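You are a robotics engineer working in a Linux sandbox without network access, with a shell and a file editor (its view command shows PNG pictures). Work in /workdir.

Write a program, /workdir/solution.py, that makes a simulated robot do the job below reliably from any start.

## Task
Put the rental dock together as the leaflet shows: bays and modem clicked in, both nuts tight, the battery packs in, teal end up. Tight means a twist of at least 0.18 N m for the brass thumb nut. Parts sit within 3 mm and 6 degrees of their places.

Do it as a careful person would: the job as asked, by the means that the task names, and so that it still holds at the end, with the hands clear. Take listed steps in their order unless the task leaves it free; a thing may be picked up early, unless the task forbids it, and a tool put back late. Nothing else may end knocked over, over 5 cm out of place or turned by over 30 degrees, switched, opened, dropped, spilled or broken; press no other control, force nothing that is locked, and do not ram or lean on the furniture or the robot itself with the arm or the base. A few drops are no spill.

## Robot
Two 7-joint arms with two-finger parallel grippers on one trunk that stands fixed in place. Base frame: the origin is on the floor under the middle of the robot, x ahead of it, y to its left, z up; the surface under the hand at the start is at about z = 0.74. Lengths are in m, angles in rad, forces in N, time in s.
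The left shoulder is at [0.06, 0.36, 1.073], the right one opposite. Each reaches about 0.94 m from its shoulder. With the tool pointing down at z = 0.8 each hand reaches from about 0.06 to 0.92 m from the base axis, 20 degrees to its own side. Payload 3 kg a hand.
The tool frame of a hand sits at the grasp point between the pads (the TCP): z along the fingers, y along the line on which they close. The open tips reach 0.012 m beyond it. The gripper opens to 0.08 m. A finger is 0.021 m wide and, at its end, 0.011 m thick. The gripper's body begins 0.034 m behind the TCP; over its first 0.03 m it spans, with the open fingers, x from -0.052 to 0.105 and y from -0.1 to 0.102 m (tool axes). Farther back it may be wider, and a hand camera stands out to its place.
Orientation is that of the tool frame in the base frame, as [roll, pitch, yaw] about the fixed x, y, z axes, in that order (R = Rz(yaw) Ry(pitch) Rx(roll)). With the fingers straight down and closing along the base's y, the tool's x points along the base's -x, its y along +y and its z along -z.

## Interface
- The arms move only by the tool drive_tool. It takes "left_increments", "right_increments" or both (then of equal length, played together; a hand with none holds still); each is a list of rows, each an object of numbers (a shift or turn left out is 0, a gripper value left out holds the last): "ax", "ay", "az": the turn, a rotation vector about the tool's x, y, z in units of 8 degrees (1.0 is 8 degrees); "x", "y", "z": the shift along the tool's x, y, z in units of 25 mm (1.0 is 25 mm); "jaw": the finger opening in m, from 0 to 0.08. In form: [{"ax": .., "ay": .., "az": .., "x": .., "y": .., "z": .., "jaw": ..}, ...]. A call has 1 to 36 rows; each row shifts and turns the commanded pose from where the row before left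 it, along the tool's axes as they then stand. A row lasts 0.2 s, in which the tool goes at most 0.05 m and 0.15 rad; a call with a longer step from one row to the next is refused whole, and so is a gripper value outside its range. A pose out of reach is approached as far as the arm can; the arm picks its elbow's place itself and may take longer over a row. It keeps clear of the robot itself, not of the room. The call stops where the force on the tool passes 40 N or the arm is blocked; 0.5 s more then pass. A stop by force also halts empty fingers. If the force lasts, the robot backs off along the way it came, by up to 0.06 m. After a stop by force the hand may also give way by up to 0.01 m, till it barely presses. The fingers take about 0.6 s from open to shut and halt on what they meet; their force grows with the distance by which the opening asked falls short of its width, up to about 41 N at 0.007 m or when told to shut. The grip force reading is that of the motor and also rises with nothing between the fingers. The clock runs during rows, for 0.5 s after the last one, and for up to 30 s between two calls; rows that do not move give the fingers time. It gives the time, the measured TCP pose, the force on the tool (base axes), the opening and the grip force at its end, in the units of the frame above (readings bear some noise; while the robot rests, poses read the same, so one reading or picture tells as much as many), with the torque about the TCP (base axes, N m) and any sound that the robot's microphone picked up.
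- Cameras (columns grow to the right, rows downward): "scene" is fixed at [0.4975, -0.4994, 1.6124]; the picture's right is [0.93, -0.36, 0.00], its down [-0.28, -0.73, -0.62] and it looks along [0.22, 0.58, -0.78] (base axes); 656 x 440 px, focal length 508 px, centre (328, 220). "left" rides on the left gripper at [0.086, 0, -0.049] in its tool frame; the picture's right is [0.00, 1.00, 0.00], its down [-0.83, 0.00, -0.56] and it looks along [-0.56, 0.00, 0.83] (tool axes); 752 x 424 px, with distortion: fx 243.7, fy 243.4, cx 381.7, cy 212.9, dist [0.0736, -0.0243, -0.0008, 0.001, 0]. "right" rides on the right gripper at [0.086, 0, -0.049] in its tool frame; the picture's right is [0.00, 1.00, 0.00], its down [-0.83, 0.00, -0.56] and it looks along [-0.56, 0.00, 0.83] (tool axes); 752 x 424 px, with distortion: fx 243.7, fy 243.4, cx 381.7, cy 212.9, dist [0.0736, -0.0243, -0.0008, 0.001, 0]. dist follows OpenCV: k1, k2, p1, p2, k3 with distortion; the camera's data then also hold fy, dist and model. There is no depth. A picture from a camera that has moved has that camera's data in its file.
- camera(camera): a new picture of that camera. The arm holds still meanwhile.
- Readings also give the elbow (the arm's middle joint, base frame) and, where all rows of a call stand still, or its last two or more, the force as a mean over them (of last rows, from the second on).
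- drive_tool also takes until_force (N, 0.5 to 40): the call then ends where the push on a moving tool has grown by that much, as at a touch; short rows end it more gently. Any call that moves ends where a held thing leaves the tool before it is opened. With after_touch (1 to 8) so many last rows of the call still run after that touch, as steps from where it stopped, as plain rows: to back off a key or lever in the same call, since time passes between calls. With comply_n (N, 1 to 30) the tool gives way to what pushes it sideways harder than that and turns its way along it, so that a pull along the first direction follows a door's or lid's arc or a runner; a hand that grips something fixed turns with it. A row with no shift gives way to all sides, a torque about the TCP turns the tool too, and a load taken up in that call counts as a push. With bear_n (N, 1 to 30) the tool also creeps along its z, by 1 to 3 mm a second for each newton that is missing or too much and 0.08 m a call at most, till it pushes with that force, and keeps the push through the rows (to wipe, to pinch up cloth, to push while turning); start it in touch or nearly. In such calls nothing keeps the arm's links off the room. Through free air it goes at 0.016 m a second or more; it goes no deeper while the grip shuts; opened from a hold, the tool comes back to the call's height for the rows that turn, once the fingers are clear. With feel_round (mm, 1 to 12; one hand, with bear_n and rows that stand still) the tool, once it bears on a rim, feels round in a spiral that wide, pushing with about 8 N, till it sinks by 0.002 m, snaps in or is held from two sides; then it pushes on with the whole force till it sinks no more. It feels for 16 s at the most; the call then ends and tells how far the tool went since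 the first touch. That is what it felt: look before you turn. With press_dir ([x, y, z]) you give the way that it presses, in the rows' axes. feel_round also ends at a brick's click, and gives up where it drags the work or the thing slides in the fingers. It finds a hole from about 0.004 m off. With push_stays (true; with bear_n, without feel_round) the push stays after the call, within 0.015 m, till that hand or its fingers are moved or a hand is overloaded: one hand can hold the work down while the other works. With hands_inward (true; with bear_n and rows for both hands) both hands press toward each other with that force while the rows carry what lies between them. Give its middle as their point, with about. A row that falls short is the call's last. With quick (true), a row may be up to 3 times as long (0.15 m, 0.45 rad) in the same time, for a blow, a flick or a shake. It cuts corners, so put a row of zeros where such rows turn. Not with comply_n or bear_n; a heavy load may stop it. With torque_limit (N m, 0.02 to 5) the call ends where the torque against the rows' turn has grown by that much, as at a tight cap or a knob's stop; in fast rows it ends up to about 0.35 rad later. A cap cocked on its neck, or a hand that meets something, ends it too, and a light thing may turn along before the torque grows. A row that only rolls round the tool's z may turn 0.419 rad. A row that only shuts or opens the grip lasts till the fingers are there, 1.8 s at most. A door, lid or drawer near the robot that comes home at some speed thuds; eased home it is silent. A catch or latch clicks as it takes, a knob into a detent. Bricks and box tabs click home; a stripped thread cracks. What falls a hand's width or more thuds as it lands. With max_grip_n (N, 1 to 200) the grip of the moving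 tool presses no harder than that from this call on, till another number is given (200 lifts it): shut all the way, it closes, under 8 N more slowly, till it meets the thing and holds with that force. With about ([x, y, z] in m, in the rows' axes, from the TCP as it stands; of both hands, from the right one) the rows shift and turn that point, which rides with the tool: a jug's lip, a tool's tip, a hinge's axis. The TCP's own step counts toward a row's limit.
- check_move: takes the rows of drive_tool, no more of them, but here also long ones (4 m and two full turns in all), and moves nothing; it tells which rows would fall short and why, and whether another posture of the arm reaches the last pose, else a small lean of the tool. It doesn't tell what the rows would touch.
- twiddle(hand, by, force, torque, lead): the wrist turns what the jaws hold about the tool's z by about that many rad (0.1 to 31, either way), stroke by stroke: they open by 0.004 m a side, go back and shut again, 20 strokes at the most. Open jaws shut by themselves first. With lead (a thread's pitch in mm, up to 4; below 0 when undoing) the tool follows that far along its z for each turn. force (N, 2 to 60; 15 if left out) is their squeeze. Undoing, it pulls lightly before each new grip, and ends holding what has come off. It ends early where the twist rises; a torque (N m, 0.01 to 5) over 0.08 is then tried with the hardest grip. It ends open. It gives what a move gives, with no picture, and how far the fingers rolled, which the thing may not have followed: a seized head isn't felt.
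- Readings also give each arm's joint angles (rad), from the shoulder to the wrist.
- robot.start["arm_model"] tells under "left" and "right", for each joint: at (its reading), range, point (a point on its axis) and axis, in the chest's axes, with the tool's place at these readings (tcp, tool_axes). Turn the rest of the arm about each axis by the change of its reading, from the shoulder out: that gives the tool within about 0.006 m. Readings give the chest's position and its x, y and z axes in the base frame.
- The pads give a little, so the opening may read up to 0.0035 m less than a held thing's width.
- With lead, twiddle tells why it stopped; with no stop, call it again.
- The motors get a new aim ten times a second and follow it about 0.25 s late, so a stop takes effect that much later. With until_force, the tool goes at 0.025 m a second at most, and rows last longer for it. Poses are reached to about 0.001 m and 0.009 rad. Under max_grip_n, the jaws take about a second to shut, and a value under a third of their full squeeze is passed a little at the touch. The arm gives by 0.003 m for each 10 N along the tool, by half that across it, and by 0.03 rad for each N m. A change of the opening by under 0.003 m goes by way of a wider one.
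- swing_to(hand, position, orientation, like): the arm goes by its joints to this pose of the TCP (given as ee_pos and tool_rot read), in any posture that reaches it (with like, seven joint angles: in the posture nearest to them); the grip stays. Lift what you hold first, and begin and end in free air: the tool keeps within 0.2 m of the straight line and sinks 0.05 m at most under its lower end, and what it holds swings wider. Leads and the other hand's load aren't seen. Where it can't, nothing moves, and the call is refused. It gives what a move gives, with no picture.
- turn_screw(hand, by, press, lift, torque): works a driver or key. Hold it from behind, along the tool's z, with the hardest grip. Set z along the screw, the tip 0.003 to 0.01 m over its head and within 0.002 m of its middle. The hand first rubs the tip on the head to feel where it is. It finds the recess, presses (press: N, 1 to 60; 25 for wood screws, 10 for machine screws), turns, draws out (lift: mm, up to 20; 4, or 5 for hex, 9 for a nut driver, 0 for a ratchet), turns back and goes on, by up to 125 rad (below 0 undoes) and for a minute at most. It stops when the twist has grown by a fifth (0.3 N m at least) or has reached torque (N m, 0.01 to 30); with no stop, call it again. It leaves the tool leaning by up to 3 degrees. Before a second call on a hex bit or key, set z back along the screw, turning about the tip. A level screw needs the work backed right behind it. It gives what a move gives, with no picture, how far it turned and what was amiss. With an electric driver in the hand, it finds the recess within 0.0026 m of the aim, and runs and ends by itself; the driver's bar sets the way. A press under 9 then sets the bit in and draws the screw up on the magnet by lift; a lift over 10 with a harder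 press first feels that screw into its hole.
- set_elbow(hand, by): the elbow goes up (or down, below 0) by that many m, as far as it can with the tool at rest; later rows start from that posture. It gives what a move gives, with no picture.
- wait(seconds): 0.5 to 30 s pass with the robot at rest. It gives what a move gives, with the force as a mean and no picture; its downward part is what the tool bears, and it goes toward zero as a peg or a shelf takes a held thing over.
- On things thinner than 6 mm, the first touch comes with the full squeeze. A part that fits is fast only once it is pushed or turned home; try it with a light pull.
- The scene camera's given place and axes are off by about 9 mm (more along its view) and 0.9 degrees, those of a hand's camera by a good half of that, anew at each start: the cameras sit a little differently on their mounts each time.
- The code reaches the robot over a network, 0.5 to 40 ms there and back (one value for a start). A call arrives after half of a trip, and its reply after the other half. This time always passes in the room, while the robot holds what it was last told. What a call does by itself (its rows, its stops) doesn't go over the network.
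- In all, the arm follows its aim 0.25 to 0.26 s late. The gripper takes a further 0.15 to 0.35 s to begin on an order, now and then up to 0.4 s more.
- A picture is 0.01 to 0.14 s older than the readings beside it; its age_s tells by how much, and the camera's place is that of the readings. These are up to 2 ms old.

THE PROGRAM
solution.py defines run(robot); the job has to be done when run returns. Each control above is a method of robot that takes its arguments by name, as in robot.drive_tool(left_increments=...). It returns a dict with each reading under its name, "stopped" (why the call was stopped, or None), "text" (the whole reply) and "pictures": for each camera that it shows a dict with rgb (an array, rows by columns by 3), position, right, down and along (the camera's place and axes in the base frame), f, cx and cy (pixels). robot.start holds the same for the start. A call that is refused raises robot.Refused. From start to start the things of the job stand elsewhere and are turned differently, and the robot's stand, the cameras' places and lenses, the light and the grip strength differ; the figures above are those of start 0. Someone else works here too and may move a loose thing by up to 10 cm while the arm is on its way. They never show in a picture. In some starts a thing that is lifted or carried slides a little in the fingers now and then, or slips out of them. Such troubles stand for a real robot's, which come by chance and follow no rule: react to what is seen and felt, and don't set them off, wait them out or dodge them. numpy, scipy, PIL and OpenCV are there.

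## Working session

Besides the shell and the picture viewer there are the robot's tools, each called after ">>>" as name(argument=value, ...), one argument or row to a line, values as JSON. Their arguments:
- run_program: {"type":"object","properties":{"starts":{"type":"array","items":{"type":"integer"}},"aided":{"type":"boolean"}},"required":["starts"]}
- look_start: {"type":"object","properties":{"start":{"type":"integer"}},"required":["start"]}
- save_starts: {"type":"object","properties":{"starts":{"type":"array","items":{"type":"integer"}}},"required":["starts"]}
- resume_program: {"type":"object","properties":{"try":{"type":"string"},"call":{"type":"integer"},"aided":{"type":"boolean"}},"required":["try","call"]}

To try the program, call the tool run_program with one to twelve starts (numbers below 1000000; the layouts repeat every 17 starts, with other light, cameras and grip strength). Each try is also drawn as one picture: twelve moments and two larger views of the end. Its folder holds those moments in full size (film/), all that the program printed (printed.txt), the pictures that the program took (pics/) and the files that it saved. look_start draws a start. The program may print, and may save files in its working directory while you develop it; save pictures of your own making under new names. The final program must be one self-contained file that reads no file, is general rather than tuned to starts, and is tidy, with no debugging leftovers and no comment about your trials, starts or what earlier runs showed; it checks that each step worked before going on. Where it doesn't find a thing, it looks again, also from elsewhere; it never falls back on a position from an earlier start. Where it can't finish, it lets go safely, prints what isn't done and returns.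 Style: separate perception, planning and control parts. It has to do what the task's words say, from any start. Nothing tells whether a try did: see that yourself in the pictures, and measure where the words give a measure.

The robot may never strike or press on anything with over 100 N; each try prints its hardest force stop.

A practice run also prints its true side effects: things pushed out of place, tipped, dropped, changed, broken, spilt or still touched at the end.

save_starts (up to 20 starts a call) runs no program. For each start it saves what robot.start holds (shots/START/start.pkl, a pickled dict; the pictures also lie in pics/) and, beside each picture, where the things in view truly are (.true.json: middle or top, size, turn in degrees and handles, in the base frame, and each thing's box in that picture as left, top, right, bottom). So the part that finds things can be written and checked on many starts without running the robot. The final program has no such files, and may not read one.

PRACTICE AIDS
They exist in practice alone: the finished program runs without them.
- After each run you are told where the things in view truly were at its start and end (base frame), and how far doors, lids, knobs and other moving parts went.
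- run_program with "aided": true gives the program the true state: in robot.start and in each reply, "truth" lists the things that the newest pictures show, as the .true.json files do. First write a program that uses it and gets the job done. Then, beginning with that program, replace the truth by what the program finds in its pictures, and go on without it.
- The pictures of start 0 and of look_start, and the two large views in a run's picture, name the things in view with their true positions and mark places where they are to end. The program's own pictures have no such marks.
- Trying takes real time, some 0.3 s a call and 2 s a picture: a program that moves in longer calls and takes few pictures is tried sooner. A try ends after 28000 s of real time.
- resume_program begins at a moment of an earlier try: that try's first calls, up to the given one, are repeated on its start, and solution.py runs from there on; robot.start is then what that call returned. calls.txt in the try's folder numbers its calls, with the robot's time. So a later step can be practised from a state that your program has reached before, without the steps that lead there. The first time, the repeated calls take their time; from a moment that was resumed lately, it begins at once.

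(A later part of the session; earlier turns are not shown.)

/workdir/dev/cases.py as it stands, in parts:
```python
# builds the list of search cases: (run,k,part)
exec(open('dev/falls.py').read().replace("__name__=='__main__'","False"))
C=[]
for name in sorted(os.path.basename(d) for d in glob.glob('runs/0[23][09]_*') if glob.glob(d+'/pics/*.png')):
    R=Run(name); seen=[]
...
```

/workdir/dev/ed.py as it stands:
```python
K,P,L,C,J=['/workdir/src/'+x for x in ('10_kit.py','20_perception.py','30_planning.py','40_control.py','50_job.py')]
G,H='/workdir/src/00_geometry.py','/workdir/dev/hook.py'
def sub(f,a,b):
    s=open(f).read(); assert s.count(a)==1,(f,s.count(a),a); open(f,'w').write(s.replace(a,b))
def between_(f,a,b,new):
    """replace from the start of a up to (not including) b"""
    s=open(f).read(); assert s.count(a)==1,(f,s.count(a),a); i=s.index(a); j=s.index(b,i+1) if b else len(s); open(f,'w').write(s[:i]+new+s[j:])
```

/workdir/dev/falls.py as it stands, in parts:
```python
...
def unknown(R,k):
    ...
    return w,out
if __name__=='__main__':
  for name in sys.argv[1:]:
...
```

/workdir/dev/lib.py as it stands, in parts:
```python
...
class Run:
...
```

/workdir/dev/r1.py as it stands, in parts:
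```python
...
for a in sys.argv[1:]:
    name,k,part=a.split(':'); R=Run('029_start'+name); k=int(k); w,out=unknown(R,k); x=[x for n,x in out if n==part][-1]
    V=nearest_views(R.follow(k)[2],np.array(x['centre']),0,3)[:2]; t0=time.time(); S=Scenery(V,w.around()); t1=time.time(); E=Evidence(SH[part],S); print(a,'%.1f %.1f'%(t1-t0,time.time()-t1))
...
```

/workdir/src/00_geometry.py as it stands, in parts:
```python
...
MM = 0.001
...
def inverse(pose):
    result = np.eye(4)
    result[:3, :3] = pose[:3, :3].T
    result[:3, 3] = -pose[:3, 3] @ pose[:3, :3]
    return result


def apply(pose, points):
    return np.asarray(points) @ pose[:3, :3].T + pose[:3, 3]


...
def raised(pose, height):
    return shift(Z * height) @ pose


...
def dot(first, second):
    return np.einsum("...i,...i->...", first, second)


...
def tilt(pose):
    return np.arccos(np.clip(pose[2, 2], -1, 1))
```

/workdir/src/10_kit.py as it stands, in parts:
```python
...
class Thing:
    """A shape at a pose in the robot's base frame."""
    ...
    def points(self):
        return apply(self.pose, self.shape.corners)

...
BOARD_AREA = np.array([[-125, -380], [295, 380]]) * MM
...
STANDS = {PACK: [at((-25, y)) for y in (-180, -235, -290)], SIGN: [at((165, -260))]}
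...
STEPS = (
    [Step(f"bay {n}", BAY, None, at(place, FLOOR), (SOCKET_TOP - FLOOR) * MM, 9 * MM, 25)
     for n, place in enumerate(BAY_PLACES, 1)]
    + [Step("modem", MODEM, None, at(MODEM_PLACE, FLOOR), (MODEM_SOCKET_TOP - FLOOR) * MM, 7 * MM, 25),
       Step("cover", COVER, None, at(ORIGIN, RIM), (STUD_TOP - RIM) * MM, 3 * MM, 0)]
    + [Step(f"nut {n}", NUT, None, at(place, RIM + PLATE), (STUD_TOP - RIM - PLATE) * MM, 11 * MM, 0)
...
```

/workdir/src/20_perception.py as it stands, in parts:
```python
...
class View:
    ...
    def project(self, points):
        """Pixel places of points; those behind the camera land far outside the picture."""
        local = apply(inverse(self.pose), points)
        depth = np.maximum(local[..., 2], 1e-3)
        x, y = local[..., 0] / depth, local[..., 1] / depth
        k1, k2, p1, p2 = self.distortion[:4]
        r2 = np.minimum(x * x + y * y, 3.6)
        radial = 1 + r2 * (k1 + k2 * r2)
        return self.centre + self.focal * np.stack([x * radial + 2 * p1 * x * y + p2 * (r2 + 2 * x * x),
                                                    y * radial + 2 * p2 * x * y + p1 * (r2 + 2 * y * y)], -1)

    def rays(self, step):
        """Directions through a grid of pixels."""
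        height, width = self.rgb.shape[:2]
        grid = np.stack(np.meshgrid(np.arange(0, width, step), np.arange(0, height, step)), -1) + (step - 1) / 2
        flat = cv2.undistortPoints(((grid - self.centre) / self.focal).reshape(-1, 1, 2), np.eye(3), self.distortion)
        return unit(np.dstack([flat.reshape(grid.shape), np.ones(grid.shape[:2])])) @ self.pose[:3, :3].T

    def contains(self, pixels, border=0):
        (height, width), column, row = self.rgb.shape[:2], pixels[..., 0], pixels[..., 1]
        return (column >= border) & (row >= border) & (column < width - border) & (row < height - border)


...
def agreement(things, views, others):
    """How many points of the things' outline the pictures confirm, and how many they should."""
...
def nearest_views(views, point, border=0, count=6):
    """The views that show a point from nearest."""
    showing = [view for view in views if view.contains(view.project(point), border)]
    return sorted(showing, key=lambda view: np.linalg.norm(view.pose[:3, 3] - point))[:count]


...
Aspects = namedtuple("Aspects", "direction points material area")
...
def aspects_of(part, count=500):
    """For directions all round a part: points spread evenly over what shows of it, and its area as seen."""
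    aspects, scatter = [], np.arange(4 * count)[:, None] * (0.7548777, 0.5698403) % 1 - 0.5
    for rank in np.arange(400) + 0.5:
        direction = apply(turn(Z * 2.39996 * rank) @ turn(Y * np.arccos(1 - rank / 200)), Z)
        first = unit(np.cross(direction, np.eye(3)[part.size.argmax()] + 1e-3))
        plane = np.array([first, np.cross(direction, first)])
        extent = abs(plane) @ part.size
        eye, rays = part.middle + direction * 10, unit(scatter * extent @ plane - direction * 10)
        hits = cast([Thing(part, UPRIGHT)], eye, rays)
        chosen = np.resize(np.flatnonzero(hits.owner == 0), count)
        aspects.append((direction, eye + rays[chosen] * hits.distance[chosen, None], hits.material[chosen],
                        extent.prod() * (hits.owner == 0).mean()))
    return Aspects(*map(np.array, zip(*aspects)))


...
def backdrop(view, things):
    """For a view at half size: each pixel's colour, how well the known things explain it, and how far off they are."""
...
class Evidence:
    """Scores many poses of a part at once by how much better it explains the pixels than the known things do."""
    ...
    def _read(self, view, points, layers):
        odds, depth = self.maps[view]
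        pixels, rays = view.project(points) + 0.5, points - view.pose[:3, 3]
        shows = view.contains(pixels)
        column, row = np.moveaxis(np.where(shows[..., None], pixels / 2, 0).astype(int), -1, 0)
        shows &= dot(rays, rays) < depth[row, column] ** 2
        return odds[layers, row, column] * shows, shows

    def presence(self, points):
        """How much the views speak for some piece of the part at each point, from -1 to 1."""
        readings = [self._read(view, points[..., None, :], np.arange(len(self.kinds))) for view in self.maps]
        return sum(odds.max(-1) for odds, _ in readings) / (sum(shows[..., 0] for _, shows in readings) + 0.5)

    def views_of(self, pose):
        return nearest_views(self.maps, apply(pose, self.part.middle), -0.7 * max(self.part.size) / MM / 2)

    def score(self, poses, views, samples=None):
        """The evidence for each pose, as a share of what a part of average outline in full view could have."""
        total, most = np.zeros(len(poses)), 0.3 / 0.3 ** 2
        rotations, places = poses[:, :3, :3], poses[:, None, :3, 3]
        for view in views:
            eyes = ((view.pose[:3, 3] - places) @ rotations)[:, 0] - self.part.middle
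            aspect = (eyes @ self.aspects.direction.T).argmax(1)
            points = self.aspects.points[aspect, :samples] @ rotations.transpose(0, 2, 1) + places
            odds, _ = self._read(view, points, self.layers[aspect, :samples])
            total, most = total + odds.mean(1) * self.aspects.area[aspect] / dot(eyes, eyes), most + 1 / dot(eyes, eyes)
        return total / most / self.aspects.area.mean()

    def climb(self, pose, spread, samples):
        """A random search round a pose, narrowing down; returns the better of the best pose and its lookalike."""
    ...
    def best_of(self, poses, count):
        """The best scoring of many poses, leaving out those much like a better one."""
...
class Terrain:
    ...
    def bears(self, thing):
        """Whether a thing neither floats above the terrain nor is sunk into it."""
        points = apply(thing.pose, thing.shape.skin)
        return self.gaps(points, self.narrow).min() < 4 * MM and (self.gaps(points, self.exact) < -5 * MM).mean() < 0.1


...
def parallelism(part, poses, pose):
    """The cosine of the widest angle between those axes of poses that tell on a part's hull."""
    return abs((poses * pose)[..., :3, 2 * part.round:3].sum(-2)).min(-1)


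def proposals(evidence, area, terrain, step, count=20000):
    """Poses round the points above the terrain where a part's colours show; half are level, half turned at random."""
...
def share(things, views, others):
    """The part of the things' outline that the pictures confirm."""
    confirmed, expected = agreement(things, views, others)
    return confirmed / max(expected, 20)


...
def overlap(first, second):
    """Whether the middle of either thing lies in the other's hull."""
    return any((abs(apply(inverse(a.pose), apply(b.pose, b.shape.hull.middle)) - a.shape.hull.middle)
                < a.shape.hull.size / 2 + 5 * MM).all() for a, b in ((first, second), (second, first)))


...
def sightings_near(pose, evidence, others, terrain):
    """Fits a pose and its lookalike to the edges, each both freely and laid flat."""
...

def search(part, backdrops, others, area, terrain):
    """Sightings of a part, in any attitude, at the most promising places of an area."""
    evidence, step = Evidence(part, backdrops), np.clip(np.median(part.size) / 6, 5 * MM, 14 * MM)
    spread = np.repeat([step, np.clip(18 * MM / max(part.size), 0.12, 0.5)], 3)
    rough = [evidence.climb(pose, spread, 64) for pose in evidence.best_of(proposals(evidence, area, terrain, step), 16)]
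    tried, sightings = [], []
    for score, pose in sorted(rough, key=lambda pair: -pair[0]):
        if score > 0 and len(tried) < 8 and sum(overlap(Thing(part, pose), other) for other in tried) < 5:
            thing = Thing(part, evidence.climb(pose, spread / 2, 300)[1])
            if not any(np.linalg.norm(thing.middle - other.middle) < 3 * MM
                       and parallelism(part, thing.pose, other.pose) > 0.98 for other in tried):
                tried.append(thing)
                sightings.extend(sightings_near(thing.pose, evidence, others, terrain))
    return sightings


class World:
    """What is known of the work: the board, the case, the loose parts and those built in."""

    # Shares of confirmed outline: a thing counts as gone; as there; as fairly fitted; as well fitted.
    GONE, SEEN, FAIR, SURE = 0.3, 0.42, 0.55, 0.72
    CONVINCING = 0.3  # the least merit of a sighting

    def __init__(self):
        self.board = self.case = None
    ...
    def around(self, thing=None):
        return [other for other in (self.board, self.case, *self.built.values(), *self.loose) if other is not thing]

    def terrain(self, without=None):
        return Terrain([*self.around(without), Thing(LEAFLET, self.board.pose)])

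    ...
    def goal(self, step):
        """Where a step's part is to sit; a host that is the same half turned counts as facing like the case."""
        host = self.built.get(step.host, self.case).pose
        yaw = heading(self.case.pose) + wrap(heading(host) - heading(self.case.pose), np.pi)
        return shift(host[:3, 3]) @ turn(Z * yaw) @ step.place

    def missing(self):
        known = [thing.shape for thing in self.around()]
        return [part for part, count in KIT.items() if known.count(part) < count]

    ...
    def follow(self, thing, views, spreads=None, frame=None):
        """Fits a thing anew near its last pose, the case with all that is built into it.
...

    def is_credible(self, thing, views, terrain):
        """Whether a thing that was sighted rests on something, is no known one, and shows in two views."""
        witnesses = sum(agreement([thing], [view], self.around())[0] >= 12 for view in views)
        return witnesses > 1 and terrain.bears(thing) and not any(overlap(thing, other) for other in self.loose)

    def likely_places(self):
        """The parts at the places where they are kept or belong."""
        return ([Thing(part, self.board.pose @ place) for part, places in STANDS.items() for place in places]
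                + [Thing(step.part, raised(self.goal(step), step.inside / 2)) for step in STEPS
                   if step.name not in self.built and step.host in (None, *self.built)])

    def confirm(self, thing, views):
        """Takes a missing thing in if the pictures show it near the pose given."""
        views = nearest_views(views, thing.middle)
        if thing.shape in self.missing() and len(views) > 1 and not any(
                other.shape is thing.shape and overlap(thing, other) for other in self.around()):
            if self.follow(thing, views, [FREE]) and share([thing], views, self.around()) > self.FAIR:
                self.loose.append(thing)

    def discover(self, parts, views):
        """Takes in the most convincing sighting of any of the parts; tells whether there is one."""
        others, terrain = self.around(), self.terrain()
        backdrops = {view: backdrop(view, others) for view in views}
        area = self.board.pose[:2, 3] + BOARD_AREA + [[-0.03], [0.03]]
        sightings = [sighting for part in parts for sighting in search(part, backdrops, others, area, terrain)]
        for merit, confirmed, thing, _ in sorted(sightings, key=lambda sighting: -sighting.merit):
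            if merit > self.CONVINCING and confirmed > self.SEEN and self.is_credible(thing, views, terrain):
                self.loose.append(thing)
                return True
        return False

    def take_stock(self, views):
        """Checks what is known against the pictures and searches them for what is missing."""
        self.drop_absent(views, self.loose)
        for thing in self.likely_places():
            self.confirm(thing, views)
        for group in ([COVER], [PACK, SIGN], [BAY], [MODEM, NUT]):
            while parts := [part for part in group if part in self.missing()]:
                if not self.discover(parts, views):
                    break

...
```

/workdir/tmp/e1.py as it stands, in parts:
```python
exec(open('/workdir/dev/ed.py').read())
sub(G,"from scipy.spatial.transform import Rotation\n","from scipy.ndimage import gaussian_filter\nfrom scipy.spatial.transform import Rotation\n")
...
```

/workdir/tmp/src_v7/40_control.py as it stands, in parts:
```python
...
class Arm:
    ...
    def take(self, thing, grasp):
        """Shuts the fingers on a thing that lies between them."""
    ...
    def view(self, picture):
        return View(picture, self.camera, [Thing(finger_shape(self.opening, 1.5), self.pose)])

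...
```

```bash
cd /workdir && cat > dev/s2.py <<'E'
# s2.py [RUN:k ...] redo stock-takings offline, all deduped ones by default -> tmp/s2.pkl
exec(open('dev/falls.py').read().replace("__name__=='__main__'","False"))
from multiprocessing import Pool
def err(t,T):
    nm={'modem':'plug'}.get(t.shape.name,t.shape.name); c=[x for x in T if x['name'].endswith(nm)]
    if not c: return 999,0
    x=min(c,key=lambda x:np.linalg.norm(np.array(x['centre'])-t.middle))
    return np.linalg.norm(t.middle-x['centre'])*1e3,abs(np.degrees(tilt(t.pose))-x['tilt'])
LOG=[]; _search=search
def search(part,backdrops,others,area,terrain):
    r=_search(part,backdrops,others,area,terrain); T=[x for v in backdrops for x in v.truth]
    LOG.append((part.name,[dict(merit=s.merit,share=s.share,raw=s.raw,err=err(s.thing,T),bears=terrain.bears(s.thing),pose=s.thing.pose) for s in r])); return r
def one(c):
    name,k=c; R=Run(name); w,_,V,c_=R.follow(k); old=list(w.loose); t0=time.time(); LOG.clear(); w.take_stock(V); dt=time.time()-t0; T=[x for v in V for x in v.truth]
    _,out=unknown(R,k); miss=[p.name for p in w.missing()]
    left=[(n,x['tilt'],len(nearest_views(V,np.array(x['centre']),10))) for n,x in out if n in miss and x['centre'][2]>0.7 and not any(t.shape.name==n and np.linalg.norm(t.middle-x['centre'])<0.005 for t in w.around()[1:])]
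    new=[(t.shape.name,*err(t,T),share([t],nearest_views(V,t.middle),w.around(t))) for t in w.loose if t not in old]
    return dict(name=name,k=k,n=len(V),dt=dt,new=new,left=left,log=list(LOG),miss=miss)
def show(r,all=False):
    bad=[x for x in r['new'] if x[1]>3.5 or x[2]>9]; left=[x for x in r['left'] if x[2]>1]
    if bad or left or all: print(r['name'][9:],r['k'],'%dv %.0fs'%(r['n'],r['dt']),'BAD' if bad else '',['%s e%.0f t%.0f s%.2f'%x for x in (r['new'] if all else bad)],'left',left,flush=True)
if __name__=='__main__':
    cv2.setNumThreads(1)
    if len(sys.argv)>1: C=[(a.split(':')[0] if '_' in a else '029_start'+a.split(':')[0],int(a.split(':')[1])) for a in sys.argv[1:]]
    else:
        C=[]
        for name in sorted(os.path.basename(d) for d in glob.glob(os.environ.get('G','runs/0[23]?_*')) if glob.glob(d+'/pics/*.png')):
            R=Run(name); seen=[]
            for k,c in enumerate(R.d['follows']):
                if 'stock' not in c: continue
                w,out=unknown(R,k); key=(len(c['views']),sorted((n,tuple(np.round(np.array(x['centre'])/0.015))) for n,x in out),[p.name for p in w.missing()])
                if key not in seen and (w.missing() or k==0): seen.append(key); C.append((name,k))
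    print(len(C)); res=[]
    with Pool(2) as p:
        for r in p.imap(one,C): res.append(r); show(r,len(sys.argv)>1)
    pickle.dump(res,open('tmp/s2.pkl','wb')); print('mean time',np.mean([r['dt'] for r in res]))
E
export OMP_NUM_THREADS=1 OPENBLAS_NUM_THREADS=1; time timeout 570 python dev/s2.py 54:0 55:0 56:0 57:0 58:0 59:0 60:0 61:0
```

```text
8
54 0 15v 70s BAD ['modem e309 t2 s0.56', 'cover e1 t0 s0.88', 'bay e1 t0 s0.85', 'bay e1 t0 s0.91', 'bay e1 t0 s0.88', 'nut e1 t0 s0.89', 'nut e1 t0 s0.86'] left []
55 0 15v 73s BAD ['modem e285 t4 s0.57', 'cover e1 t0 s0.89', 'bay e1 t0 s0.76', 'bay e1 t0 s0.84', 'bay e1 t0 s0.86', 'nut e1 t0 s0.88', 'nut e1 t0 s0.86'] left []
56 0 15v 83s  ['cover e1 t0 s0.83', 'bay e1 t0 s0.85', 'bay e1 t0 s0.89', 'bay e1 t0 s0.85', 'nut e1 t0 s0.80', 'modem e1 t0 s0.62', 'nut e1 t0 s0.71'] left []
57 0 15v 64s BAD ['modem e220 t5 s0.65', 'cover e1 t0 s0.88', 'bay e2 t0 s0.86', 'bay e1 t0 s0.85', 'bay e1 t0 s0.93', 'nut e2 t0 s0.93', 'nut e1 t0 s0.85'] left []
58 0 15v 64s BAD ['modem e171 t4 s0.62', 'cover e1 t0 s0.90', 'bay e1 t0 s0.85', 'bay e1 t0 s0.84', 'bay e1 t0 s0.85', 'nut e1 t0 s0.84', 'nut e1 t0 s0.90'] left []
59 0 15v 76s  ['cover e1 t0 s0.88', 'bay e1 t0 s0.89', 'bay e1 t0 s0.89', 'bay e1 t0 s0.88', 'modem e1 t0 s0.89', 'nut e1 t0 s0.81', 'nut e1 t0 s0.83'] left []
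60 0 15v 84s  ['cover e1 t0 s0.89', 'bay e1 t0 s0.94', 'bay e1 t0 s0.88', 'bay e1 t0 s0.90', 'modem e1 t0 s0.90', 'nut e1 t0 s0.79', 'nut e1 t0 s0.85'] left []
61 0 15v 73s BAD ['modem e168 t2 s0.55', 'cover e1 t0 s0.85', 'bay e1 t0 s0.82', 'bay e1 t0 s0.86', 'bay e1 t0 s0.90', 'nut e1 t0 s0.90', 'nut e1 t0 s0.91'] left []
mean time 73.44487962126732
real	5m8.583s
user	8m50.790s
sys	0m43.217s
```

```bash
cd /workdir && cat > tmp/e2.py <<'E'
exec(open('/workdir/dev/ed.py').read())
between_(P,"    def confirm(self, thing, views):","    def discover(","")
sub(P,'''        for thing in self.likely_places():
            self.confirm(thing, views)
''','')
between_(P,"def search(part, backdrops","class World:",'''def search(part, backdrops, others, area, terrain, likely=()):
    """Sightings of a part at some likely poses and, in any attitude, at the most promising places of an area."""
    evidence, step = Evidence(part, backdrops), np.clip(np.median(part.size) / 6, 5 * MM, 14 * MM)
    spread = np.repeat([step, np.clip(18 * MM / max(part.size), 0.12, 0.5)], 3)
    likely = [pose for pose in likely if evidence.score(pose[None], evidence.views_of(pose))[0] > -0.1]
    guesses, tried = likely + evidence.best_of(proposals(evidence, area, terrain, step), 16), []
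    for score, pose in sorted((evidence.climb(pose, spread, 64) for pose in guesses), key=lambda pair: -pair[0]):
        if score > 0 and len(tried) < 8 and sum(overlap(Thing(part, pose), other) for other in tried) < 5:
            thing = Thing(part, evidence.climb(pose, spread / 2, 300)[1])
            if not any(np.linalg.norm(thing.middle - other.middle) < 3 * MM
                       and parallelism(part, thing.pose, other.pose) > 0.98 for other in tried):
                tried.append(thing)
    return [sighting for pose in likely + [thing.pose for thing in tried]
            for sighting in sightings_near(pose, evidence, others, terrain)]


''')
between_(P,"    def is_credible(self","    def take_stock(",'''    def likely_poses(self, part):
        """Where a part is kept or belongs, unless one is known to be there."""
        poses = [self.board.pose @ place for place in STANDS.get(part, ())]
        poses += [raised(self.goal(step), step.inside / 2) for step in STEPS
                  if step.part is part and step.host in (None, *self.built)]
        return [pose for pose in poses
                if not any(other.shape is part and overlap(Thing(part, pose), other) for other in self.around())]

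    def is_credible(self, thing, views, terrain):
        """Whether a thing that was sighted rests on or in something, is no known one, and shows in two views."""
        if not (terrain.bears(thing) or any(np.linalg.norm(Thing(thing.shape, pose).middle - thing.middle) < 8 * MM
                                            for pose in self.likely_poses(thing.shape))):
            return False
        witnesses = sum(agreement([thing], [view], self.around())[0] >= 12 for view in views)
        return witnesses > 1 and not any(overlap(thing, other) for other in self.loose)

    def discover(self, parts, views):
        """Takes in the most convincing sighting of any of the parts; tells whether there is one."""
        others, terrain = self.around(), self.terrain()
        backdrops = {view: backdrop(view, others) for view in views}
        area = self.board.pose[:2, 3] + BOARD_AREA + [[-0.03], [0.03]]
        sightings = [sighting for part in parts
                     for sighting in search(part, backdrops, others, area, terrain, self.likely_poses(part))]
        for merit, confirmed, thing, _ in sorted(sightings, key=lambda sighting: -sighting.merit):
            if merit > self.CONVINCING and confirmed > self.SEEN and self.is_credible(thing, views, terrain):
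                self.loose.append(thing)
                return True
        return False

''')
sub('/workdir/dev/s2.py',"def search(part,backdrops,others,area,terrain):\n    r=_search(part,backdrops,others,area,terrain)","def search(part,backdrops,others,area,terrain,likely=()):\n    r=_search(part,backdrops,others,area,terrain,likely)")
E
python tmp/e2.py && export OMP_NUM_THREADS=1 OPENBLAS_NUM_THREADS=1; cat > dev/prof.py <<'E'
exec(open('dev/s2.py').read().replace("__name__=='__main__'","False"))
import cProfile,pstats
cv2.setNumThreads(1)
p=cProfile.Profile(); r=p.runcall(one,('029_start54',0)); show(r,True); pstats.Stats(p).sort_stats('cumtime').print_stats(28)
E
python dev/prof.py | cut -c1-150
```

```text
54 0 15v 77s  ['cover e1 t0 s0.88', 'bay e1 t0 s0.85', 'bay e1 t0 s0.91', 'bay e1 t0 s0.88', 'modem e1 t0 s0.85', 'nut e1 t0 s0.90', 'nut e1 t0 s0.85'
         6638230 function calls (6633244 primitive calls) in 78.072 seconds

   Ordered by: cumulative time
   List reduced from 459 to 28 due to restriction <28>

   ncalls  tottime  percall  cumtime  percall filename:lineno(function)
        1    0.000    0.000   78.087   78.087 <string>:13(one)
        1    0.001    0.001   77.465   77.465 /workdir/src/20_perception.py:651(take_stock)
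        7    0.003    0.000   77.372   11.053 /workdir/src/20_perception.py:638(discover)
        8    0.010    0.001   67.817    8.477 <string>:10(search)
        8    0.007    0.001   67.700    8.463 /workdir/src/20_perception.py:509(search)
    10386    7.648    0.001   29.751    0.003 /workdir/src/20_perception.py:334(_read)
      182    0.007    0.000   23.682    0.130 /workdir/src/20_perception.py:493(sightings_near)
     1711    4.193    0.002   21.653    0.013 /workdir/src/20_perception.py:350(score)
    39377   12.099    0.000   21.649    0.001 /workdir/src/20_perception.py:49(project)
      140    0.586    0.004   18.103    0.129 /workdir/src/20_perception.py:217(refine)
     3524    0.116    0.000   17.449    0.005 /workdir/src/20_perception.py:199(outlines)
     3524    1.586    0.000   17.325    0.005 /workdir/src/20_perception.py:149(outline)
        8    0.299    0.037   17.238    2.155 /workdir/src/20_perception.py:434(proposals)
      227    0.231    0.001   16.136    0.071 /workdir/src/20_perception.py:362(climb)
        8    0.052    0.006   15.334    1.917 /workdir/src/20_perception.py:342(presence)
     5229    5.722    0.001   14.056    0.003 /workdir/src/20_perception.py:82(cast)
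      105    0.928    0.009    8.353    0.080 /workdir/src/20_perception.py:307(backdrop)
    59115    7.575    0.000    7.594    0.000 /workdir/src/00_geometry.py:42(apply)
        8    0.116    0.014    6.655    0.832 /workdir/src/20_perception.py:376(best_of)
      256    0.017    0.000    5.901    0.023 /workdir/src/20_perception.py:205(agreement)
39001/34265    0.074    0.000    5.442    0.000 {built-in method builtins.sorted}
      136    0.002    0.000    5.332    0.039 /workdir/src/20_perception.py:515(<genexpr>)
    49943    2.687    0.000    4.789    0.000 /workdir/src/20_perception.py:75(crossings)
     3524    1.367    0.000    4.376    0.001 /workdir/src/20_perception.py:178(find_edges)
3821/3643    0.205    0.000    4.227    0.001 {built-in method builtins.sum}
   179748    3.998    0.000    3.998    0.000 {method 'reduce' of 'numpy.ufunc' objects}
        8    0.356    0.045    3.879    0.485 /workdir/src/20_perception.py:325(__init__)
   115906    0.538    0.000    3.472    0.000 /workdir/src/00_geometry.py:64(dot)
```

```bash
cd /workdir && cat > tmp/e3.py <<'E'
exec(open('/workdir/dev/ed.py').read())
between_(P,"        local = apply(inverse(self.pose), points)\n","    def rays(self, step):",'''        inward = inverse(self.pose).astype(points.dtype)
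        x, y, depth = inward[:3, :3] @ points.reshape(-1, 3).T + inward[:3, 3:]
        x, y = x / np.maximum(depth, 1e-3), y / np.maximum(depth, 1e-3)
        k1, k2, p1, p2 = self.distortion[:4].tolist()
        r2 = np.minimum(x * x + y * y, 3.6)
        radial = 1 + r2 * (k1 + k2 * r2) + 2 * p1 * y + 2 * p2 * x
        pixels = np.stack([(x * radial + p2 * r2) * self.focal[0] + self.centre[0],
                           (y * radial + p1 * r2) * self.focal[1] + self.centre[1]], -1)
        return pixels.reshape(*points.shape[:-1], 2)

''')
between_(P,"        odds, depth = self.maps[view]\n        pixels, rays","    def presence(",'''        odds, depth = self.maps[view]
        pixels, rays = view.project(points) + 0.5, points - view.pose[:3, 3].astype(np.float32)
        shows = view.contains(pixels)
        cells = ((pixels[..., 1] / 2).astype(int) * depth.shape[1] + (pixels[..., 0] / 2).astype(int)) * shows
        shows &= dot(rays, rays) < depth.take(cells) ** 2
        return odds.take(cells + layers * depth.size) * shows, shows

''')
between_(P,"        readings = [self._read(view, points[..., None, :]","    def views_of(self, pose):\n        return nearest_views(self.maps, apply(pose, self.part.middle)",'''        layers = np.arange(len(self.kinds))[:, None]
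        readings = [self._read(view, points.reshape(-1, 3).astype(np.float32), layers) for view in self.maps]
        presence = sum(odds.max(0) for odds, _ in readings) / (sum(shows for _, shows in readings) + 0.5)
        return presence.reshape(points.shape[:-1])

''')
sub(P,"        rotations, places = poses[:, :3, :3], poses[:, None, :3, 3]\n","        rotations, places = poses[:, :3, :3].astype(np.float32), poses[:, None, :3, 3].astype(np.float32)\n")
sub(P,"    return Aspects(*map(np.array, zip(*aspects)))","    return Aspects(*(np.array(field, kind) for field, kind in zip(zip(*aspects), (float, np.float32, int, float))))")
E
python tmp/e3.py && export OMP_NUM_THREADS=1 OPENBLAS_NUM_THREADS=1; python dev/prof.py | cut -c1-150 | head -22; (nohup python dev/s2.py > tmp/s2.txt 2>&1 &)
```

```text
54 0 15v 133s  ['cover e1 t0 s0.88', 'bay e1 t0 s0.85', 'bay e1 t0 s0.91', 'bay e1 t0 s0.88', 'modem e1 t0 s0.85', 'nut e1 t0 s0.90', 'nut e1 t0 s0.86
         6580238 function calls (6579860 primitive calls) in 130.093 seconds

   Ordered by: cumulative time
   List reduced from 461 to 28 due to restriction <28>

   ncalls  tottime  percall  cumtime  percall filename:lineno(function)
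        1    0.001    0.001  130.109  130.109 <string>:13(one)
        1    0.141    0.141  129.130  129.130 /workdir/src/20_perception.py:654(take_stock)
        7    0.042    0.006  128.907   18.415 /workdir/src/20_perception.py:641(discover)
        8    0.156    0.020   98.921   12.365 <string>:10(search)
        8    0.032    0.004   98.597   12.325 /workdir/src/20_perception.py:512(search)
    10392    7.911    0.001   48.098    0.005 /workdir/src/20_perception.py:335(_read)
        8    1.740    0.217   45.720    5.715 /workdir/src/20_perception.py:437(proposals)
        8    0.041    0.005   38.732    4.841 /workdir/src/20_perception.py:343(presence)
      184    0.019    0.000   30.748    0.167 /workdir/src/20_perception.py:496(sightings_near)
    39668   22.866    0.001   29.246    0.001 /workdir/src/20_perception.py:49(project)
     5277    7.796    0.001   28.722    0.005 /workdir/src/20_perception.py:83(cast)
      105    2.212    0.021   24.652    0.235 /workdir/src/20_perception.py:308(backdrop)
      142    0.531    0.004   23.497    0.165 /workdir/src/20_perception.py:218(refine)
     3572    0.128    0.000   22.435    0.006 /workdir/src/20_perception.py:200(outlines)
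     3572    1.835    0.001   22.287    0.006 /workdir/src/20_perception.py:150(outline)
```

```bash
cd /workdir && cat tmp/s2.txt; grep -h "TROUBLE" runs/029_*/dev.txt | sed 's/^ *[0-9]* *[0-9]* //' | cut -c1-110 | sed 's/row [0-9]* of [0-9]*//' | sort | uniq -c | sort -rn | head -40; grep -n "sent (None" -B6 runs/029_*/dev.txt | cut -c1-220 | head -70
```

```text
114
     34 TROUBLE in lower the dock is not where it was
     21 TROUBLE in choose no hand can get at a pack
     17 TROUBLE in lower the bay slipped out of the fingers
     11 TROUBLE in lower the pack slipped out of the fingers
     11 TROUBLE in choose no hand can get at a modem
     10 TROUBLE in lower the right arm did not get where it was sent (stopped in row 18 (right hand): the force on the
     10 TROUBLE in lower the right arm did not get where it was sent (stopped in row 10 (right hand): the force on the
      6 TROUBLE in lower the right hand touched something where it should be free
      5 TROUBLE in pick the nut does not come up with the hand as it should
      5 TROUBLE in lower the right arm did not get where it was sent (stopped in row 19 (right hand): the force on the
      5 TROUBLE in lower the nut slipped out of the fingers
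      4 TROUBLE in lower the sign slipped out of the fingers
      4 TROUBLE in lower the cover slipped out of the fingers
      4 TROUBLE in hunt the right arm did not get where it was sent (None)
      4 TROUBLE in approach the pack has moved
      3 TROUBLE in lower the right arm did not get where it was sent (stopped in row 36 (right hand): the force on the
      3 TROUBLE in lower the right arm did not get where it was sent (stopped in row 17 (right hand): the force on the
      3 TROUBLE in lower the modem slipped out of the fingers
      3 TROUBLE in approach something has changed round the pack
      2 TROUBLE in pick the pack slipped out of the fingers
      2 TROUBLE in pick the nut slipped out of the fingers
      2 TROUBLE in pick the bay slipped out of the fingers
      2 TROUBLE in pick the bay does not come up with the hand as it should
      2 TROUBLE in lower the right arm did not get where it was sent (stopped in row 35 (right hand): the force on the
      2 TROUBLE in lower the pack does not go into its place
      1 TROUBLE in take the fingers did not close well on the nut
      1 TROUBLE in pick the sign slipped out of the fingers
      1 TROUBLE in pick the pack does not come up with the hand as it should
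      1 TROUBLE in pick the modem slipped out of the fingers
      1 TROUBLE in pick the cover slipped out of the fingers
      1 TROUBLE in lower the right arm did not get where it was sent (stopped in row 22 (right hand): the force on the
      1 TROUBLE in lower the bay does not go into its place
      1 TROUBLE in leave the right arm did not get where it was sent (None)
      1 TROUBLE in approach the bay has moved
      1 TROUBLE in approach something has changed round the nut
      1 TROUBLE in approach something has changed round the modem
      1 TROUBLE in approach something has changed round the bay
runs/029_start54/dev.txt-182- 533   766 check left hand would fall short: row 6, 7, 8, 9 (row 6: joint 2, 5 at its end (1 is at the shoulder); short by 0.002 m and 0.052 rad; another posture of the arm reaches the last p
runs/029_start54/dev.txt-183- 534   766 check left hand would fall short: row 6, 7, 8 (row 6: joint 2, 5 at its end (1 is at the shoulder); short by 0.002 m and 0.052 rad; another posture of the arm reaches the last pose
runs/029_start54/dev.txt-184- 536   782 plan right bay direct from (0.570 0.261 0.760) t90 w70 o78 lean 1.2/0.4 yaw 0.0/1.6 cost 0.65 24s
runs/029_start54/dev.txt-185- 540   790    follow#77 bay  ok 0.64/227 d (-9.3 -0.6 -0.0) (-0.0 -2.1 -0.0) err(-3.0 0.1 0.2) y-5 tilt90.0/90
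runs/029_start54/dev.txt-186- 540   790 TROUBLE in approach the bay has moved
runs/029_start54/dev.txt-187- 542   795 hunt [0.54272453 0.26075996 0.76387064]
runs/029_start54/dev.txt:188: 543   796 TROUBLE in hunt the right arm did not get where it was sent (None)
runs/029_start54/dev.txt-189- 543   796 hunt None
runs/029_start54/dev.txt:190: 544   797 TROUBLE in hunt the right arm did not get where it was sent (None)
runs/029_start54/dev.txt-191- 544   797 hunt None
runs/029_start54/dev.txt:192: 545   798 TROUBLE in hunt the right arm did not get where it was sent (None)
runs/029_start54/dev.txt-193- 545   798 hunt None
runs/029_start54/dev.txt:194: 546   799 TROUBLE in hunt the right arm did not get where it was sent (None)
runs/029_start54/dev.txt-195- 546   799 GAVE UP bay 3
runs/029_start54/dev.txt:196: 547   800 TROUBLE in leave the right arm did not get where it was sent (None)
```

```bash
cd /workdir && sed -n 150,196p runs/029_start54/dev.txt | cut -c1-230; sed -n '535,548p' runs/029_start54/calls.txt | cut -c1-260; cat tmp/s2.txt
```

```text
 437   620 plan left bay direct from (0.673 0.200 0.774) t1 w23 o31 lean 0.0/0.0 yaw -3.1/0.0 cost 0.15 1s
 441   627    follow#64 bay  ok 0.45/273 d (-0.3 0.7 -2.0) (-0.3 -0.2 0.6) err(-0.2 0.5 -0.7) y0 tilt0.8/180
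 447   634    follow#65 bay  ok 0.45/541 d (0.2 -0.2 0.9) (0.4 0.2 -0.0) err(0.0 0.3 0.2) y0 tilt0.5/180
 449   636    drive l until=4 (0.6719 0.2015 0.8030) F (-0.1 0.1 0.0) T0.00 w 0.0311 
 451   641    took 0.0221 40.6
 454   644    follow#66 bay held LOST 0.24/215 d (0.0 0.0 0.0) (0.0 0.0 0.0) err(-0.5 -0.1 -0.0) y0 tilt0.4/180
 455   644    drive l until=10 (0.6741 0.2006 0.8030) F (0.5 0.5 -0.5) T0.00 w 0.0221 
 458   654 TROUBLE in pick the bay does not come up with the hand as it should
 460   658 hunt [0.67564988 0.20064458 0.77307875]
 473   675    follow#67 case  ok 0.80/1807 d (-0.3 -0.2 -0.0) (-0.0 -0.0 -0.1) err(0.3 0.4 0.1) y-0 tilt0.0/0
 473   675 stock#68 3 views 0s missing []
 473   675        case (0.651 -0.040 0.783) 0.80 err(0.3 0.4 0.1) y-0 tilt0.0/0
 473   675 == bay 3 state 11 real 1005
 474   675 plan left bay direct from (0.676 0.201 0.773) t0 w70 o78 lean 0.0/0.0 yaw -1.6/-1.6 cost 0.50 1s
 478   680    follow#69 bay  LOST 0.33/303 d (0.0 0.0 0.0) (0.0 0.0 0.0) err(-0.4 0.6 0.1) y-0 tilt0.4/180
 478   680 TROUBLE in approach something has changed round the bay
 480   684 hunt [0.67547642 0.20060511 0.79807812]
 493   700    follow#70 case  ok 0.76/2042 d (0.2 0.0 -0.0) (0.0 0.0 0.2) err(0.5 0.5 0.1) y0 tilt0.0/0
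 493   700 stock#71 3 views 4s missing []
 493   700        case (0.652 -0.040 0.783) 0.73 err(0.5 0.5 0.1) y0 tilt0.0/0
 493   700        bay (0.676 0.201 0.774) 0.89 err(0.1 1.4 0.6) y-0 tilt180.0/180
 493   700 == bay 3 state 12 real 1035
 494   700 plan left bay RELAY to (0.595 0.261 0.760) t90 from (0.676 0.201 0.774) t180 w70 o78 lean 1.1/0.4 yaw 1.6/-3.1 cost 0.90 19s
 498   721    follow#72 bay  ok 1.00/102 d (0.0 -0.2 -0.0) (-0.0 0.0 -0.1) err(0.1 1.2 0.6) y-0 tilt180.0/180
 504   728    follow#73 bay  ok 0.96/218 d (0.1 -0.2 -0.0) (-0.0 0.0 0.0) err(0.2 1.0 0.6) y-0 tilt180.0/180
 509   731    drive l until=4 (0.6761 0.2061 0.7876) F (1.4 0.3 -0.3) T0.01 w 0.0797 
 511   736    took 0.0701 40.2
 514   740    follow#74 bay held ok 0.88/50 d (0.0 1.3 2.4) (-0.1 -0.0 -0.0) err(0.2 0.9 7.4) y0 tilt179.8/176
 518   752    follow#75 bay held ok 0.77/30 d (0.6 -0.1 -3.5) (-1.3 0.1 0.0) err(7.4 -0.2 -2.1) y4 tilt91.6/86
 524   757    follow#76 bay held ok 0.74/42 d (-0.5 0.0 2.9) (0.3 -0.0 0.0) err(7.3 0.0 -0.0) y-1 tilt89.9/85
 529   760    drive l until=4 (0.5816 0.2607 0.7660) F (0.8 -0.2 0.5) T0.02 w 0.07 row 5: touch
 532   766 == bay 3 state 13 real 1135
 533   766 check left hand would fall short: row 6, 7, 8, 9 (row 6: joint 2, 5 at its end (1 is at the shoulder); short by 0.002 m and 0.052 rad; another posture of the arm reaches the last pose)
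 534   766 check left hand would fall short: row 6, 7, 8 (row 6: joint 2, 5 at its end (1 is at the shoulder); short by 0.002 m and 0.052 rad; another posture of the arm reaches the last pose)
 536   782 plan right bay direct from (0.570 0.261 0.760) t90 w70 o78 lean 1.2/0.4 yaw 0.0/1.6 cost 0.65 24s
 540   790    follow#77 bay  ok 0.64/227 d (-9.3 -0.6 -0.0) (-0.0 -2.1 -0.0) err(-3.0 0.1 0.2) y-5 tilt90.0/90
 540   790 TROUBLE in approach the bay has moved
 542   795 hunt [0.54272453 0.26075996 0.76387064]
 543   796 TROUBLE in hunt the right arm did not get where it was sent (None)
 543   796 hunt None
 544   797 TROUBLE in hunt the right arm did not get where it was sent (None)
 544   797 hunt None
 545   798 TROUBLE in hunt the right arm did not get where it was sent (None)
 545   798 hunt None
 546   799 TROUBLE in hunt the right arm did not get where it was sent (None)
 546   799 GAVE UP bay 3
 547   800 TROUBLE in leave the right arm did not get where it was sent (None)
535 781.6 s drive_tool
536 781.9 s check_move
537 782.6 s drive_tool
538 789.5 s drive_tool
539 790.5 s wait
540 790.6 s camera
541 791.9 s drive_tool
542 794.7 s drive_tool
543 796.5 s drive_tool
544 797.3 s drive_tool
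545 798.0 s drive_tool
546 798.9 s drive_tool
547 799.6 s drive_tool
114
```

```bash
cd /workdir && for r in 57 58 59 60 61; do echo == $r; grep -n "TROUBLE\|INJECT\|GAVE" runs/029_start$r/dev.txt | cut -c1-150 | awk '{$1="";$3=""; print}' | sed 's/did not get where it was sent//' | tail -n 32 | cut -c1-100 | awk '{k=$0; sub(/^ *[0-9]+ /,"",k); if(k!=p) print; p=k}'; done | head -120
```

```text
== 57
 841  TROUBLE in lower the sign slipped out of the fingers
 904  INJECT drop at row 7 of 9 lift (0.624 -0.221 0.808)
 906  TROUBLE in pick the pack slipped out of the fingers
 927  TROUBLE in approach the pack has moved
 1648  in approach something has changed round the pack
 1805  drop at row 15 of 22 travel (0.625 -0.329 0.847)
 1813  in lower the pack slipped out of the fingers
 1852  in approach something has changed round the pack
 2030  in lower the right hand touched something where it should be free
 2227  in lower the pack slipped out of the fingers
 2390  in approach the pack has moved
 2747  in lower the right hand touched something where it should be free
 3555  UP pack 1
 3607  drop at row 0 of 1 hover (0.633 -0.079 0.896)
 3612  in lower the pack slipped out of the fingers
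 3653  in approach something has changed round the pack
 3774  in choose no hand can get at a pack
 4818  UP pack 3
== 58
 139  TROUBLE in pick the bay slipped out of the fingers
 211  INJECT drop at row 16 of 26 travel (0.861 0.297 0.813)
 213  TROUBLE in lower the bay slipped out of the fingers
 314  INJECT drop at row 6 of 9 travel (0.820 0.060 0.812)
 316  TROUBLE in lower the cover slipped out of the fingers
 450  INJECT drop at row 13 of 17 travel (0.651 0.419 0.797)
 452  TROUBLE in lower the nut slipped out of the fingers
 526  INJECT drop at row 0 of 1 hover (0.701 0.059 0.901)
 528  TROUBLE in lower the sign slipped out of the fingers
 561  INJECT drop at row 1 of 12 travel (0.625 -0.122 0.841)
 563  TROUBLE in lower the pack slipped out of the fingers
 597  TROUBLE in pick the pack does not come up with the hand as it should
 677  TROUBLE in lower the pack does not go into its place
 761  TROUBLE in pick the pack slipped out of the fingers
 910  TROUBLE in approach the pack has moved
 939  INJECT drop at row 5 of 11 travel (0.626 -0.173 0.852)
 941  TROUBLE in lower the pack slipped out of the fingers
== 59
 1926  in lower the dock is not where it was
 2567  UP pack 2
 2628  in lower the dock is not where it was
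 3480  UP pack 1
 3527  drop at row 6 of 10 travel (0.625 -0.318 0.847)
 3533  in lower the pack slipped out of the fingers
 3723  in lower the dock is not where it was
 4787  UP pack 3
== 60
 1626  in lower the sign slipped out of the fingers
 1680  in pick the sign slipped out of the fingers
 1789  drop at row 9 of 11 travel (0.625 -0.219 0.848)
 1793  in lower the pack slipped out of the fingers
 1953  in lower the right arm  (stopped in row 19 (right hand): the force on the tool passed its lim
 2123  in lower the right arm  (stopped in row 36 (right hand): the force on the tool passed its lim
 2305  in lower the right arm  (stopped in row 35 (right hand): the force on the tool passed its lim
 2473  in lower the right arm  (stopped in row 17 (right hand): the force on the tool passed its lim
 2796  in lower the right arm  (stopped in row 36 (right hand): the force on the tool passed its lim
 2959  in lower the right arm  (stopped in row 18 (right hand): the force on the tool passed its lim
 3124  in lower the right arm  (stopped in row 36 (right hand): the force on the tool passed its lim
 3288  in lower the right arm  (stopped in row 18 (right hand): the force on the tool passed its lim
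 3640  in lower the right arm  (stopped in row 35 (right hand): the force on the tool passed its lim
 3640  UP pack 2
 3713  in lower the dock is not where it was
 3713  drop at row 8 of 12 travel (0.639 -0.013 0.898)
 3720  in lower the pack slipped out of the fingers
 3894  in lower the dock is not where it was
 3899  in lower the right arm  (stopped in row 17 (right hand): the force on the tool passed its lim
 3902  in lower the right arm  (stopped in row 10 (right hand): the force on the tool passed its lim
 3922  UP pack 1
 3925  in lower the right arm  (stopped in row 10 (right hand): the force on the tool passed its lim
== 61
 762  TROUBLE in approach something has changed round the nut
 791  TROUBLE in take the fingers did not close well on the nut
 827  INJECT drop at row 0 of 1 hover (0.902 0.206 0.797)
 829  TROUBLE in pick the nut slipped out of the fingers
 976  INJECT drop at row 16 of 19 travel (0.626 -0.174 0.847)
 978  TROUBLE in lower the pack slipped out of the fingers
 1558  in lower the right arm  (stopped in row 22 (right hand): the force on the tool passed its lim
 1751  in lower the right arm  (stopped in row 19 (right hand): the force on the tool passed its lim
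 1919  in lower the right arm  (stopped in row 18 (right hand): the force on the tool passed its lim
 2793  in lower the right arm  (stopped in row 19 (right hand): the force on the tool passed its lim
 3133  in lower the right arm  (stopped in row 18 (right hand): the force on the tool passed its lim
 3292  UP pack 1
 3344  drop at row 0 of 1 hover (0.636 0.016 0.896)
 3348  in lower the pack slipped out of the fingers
 3467  in choose no hand can get at a pack
 4661  UP pack 3
```

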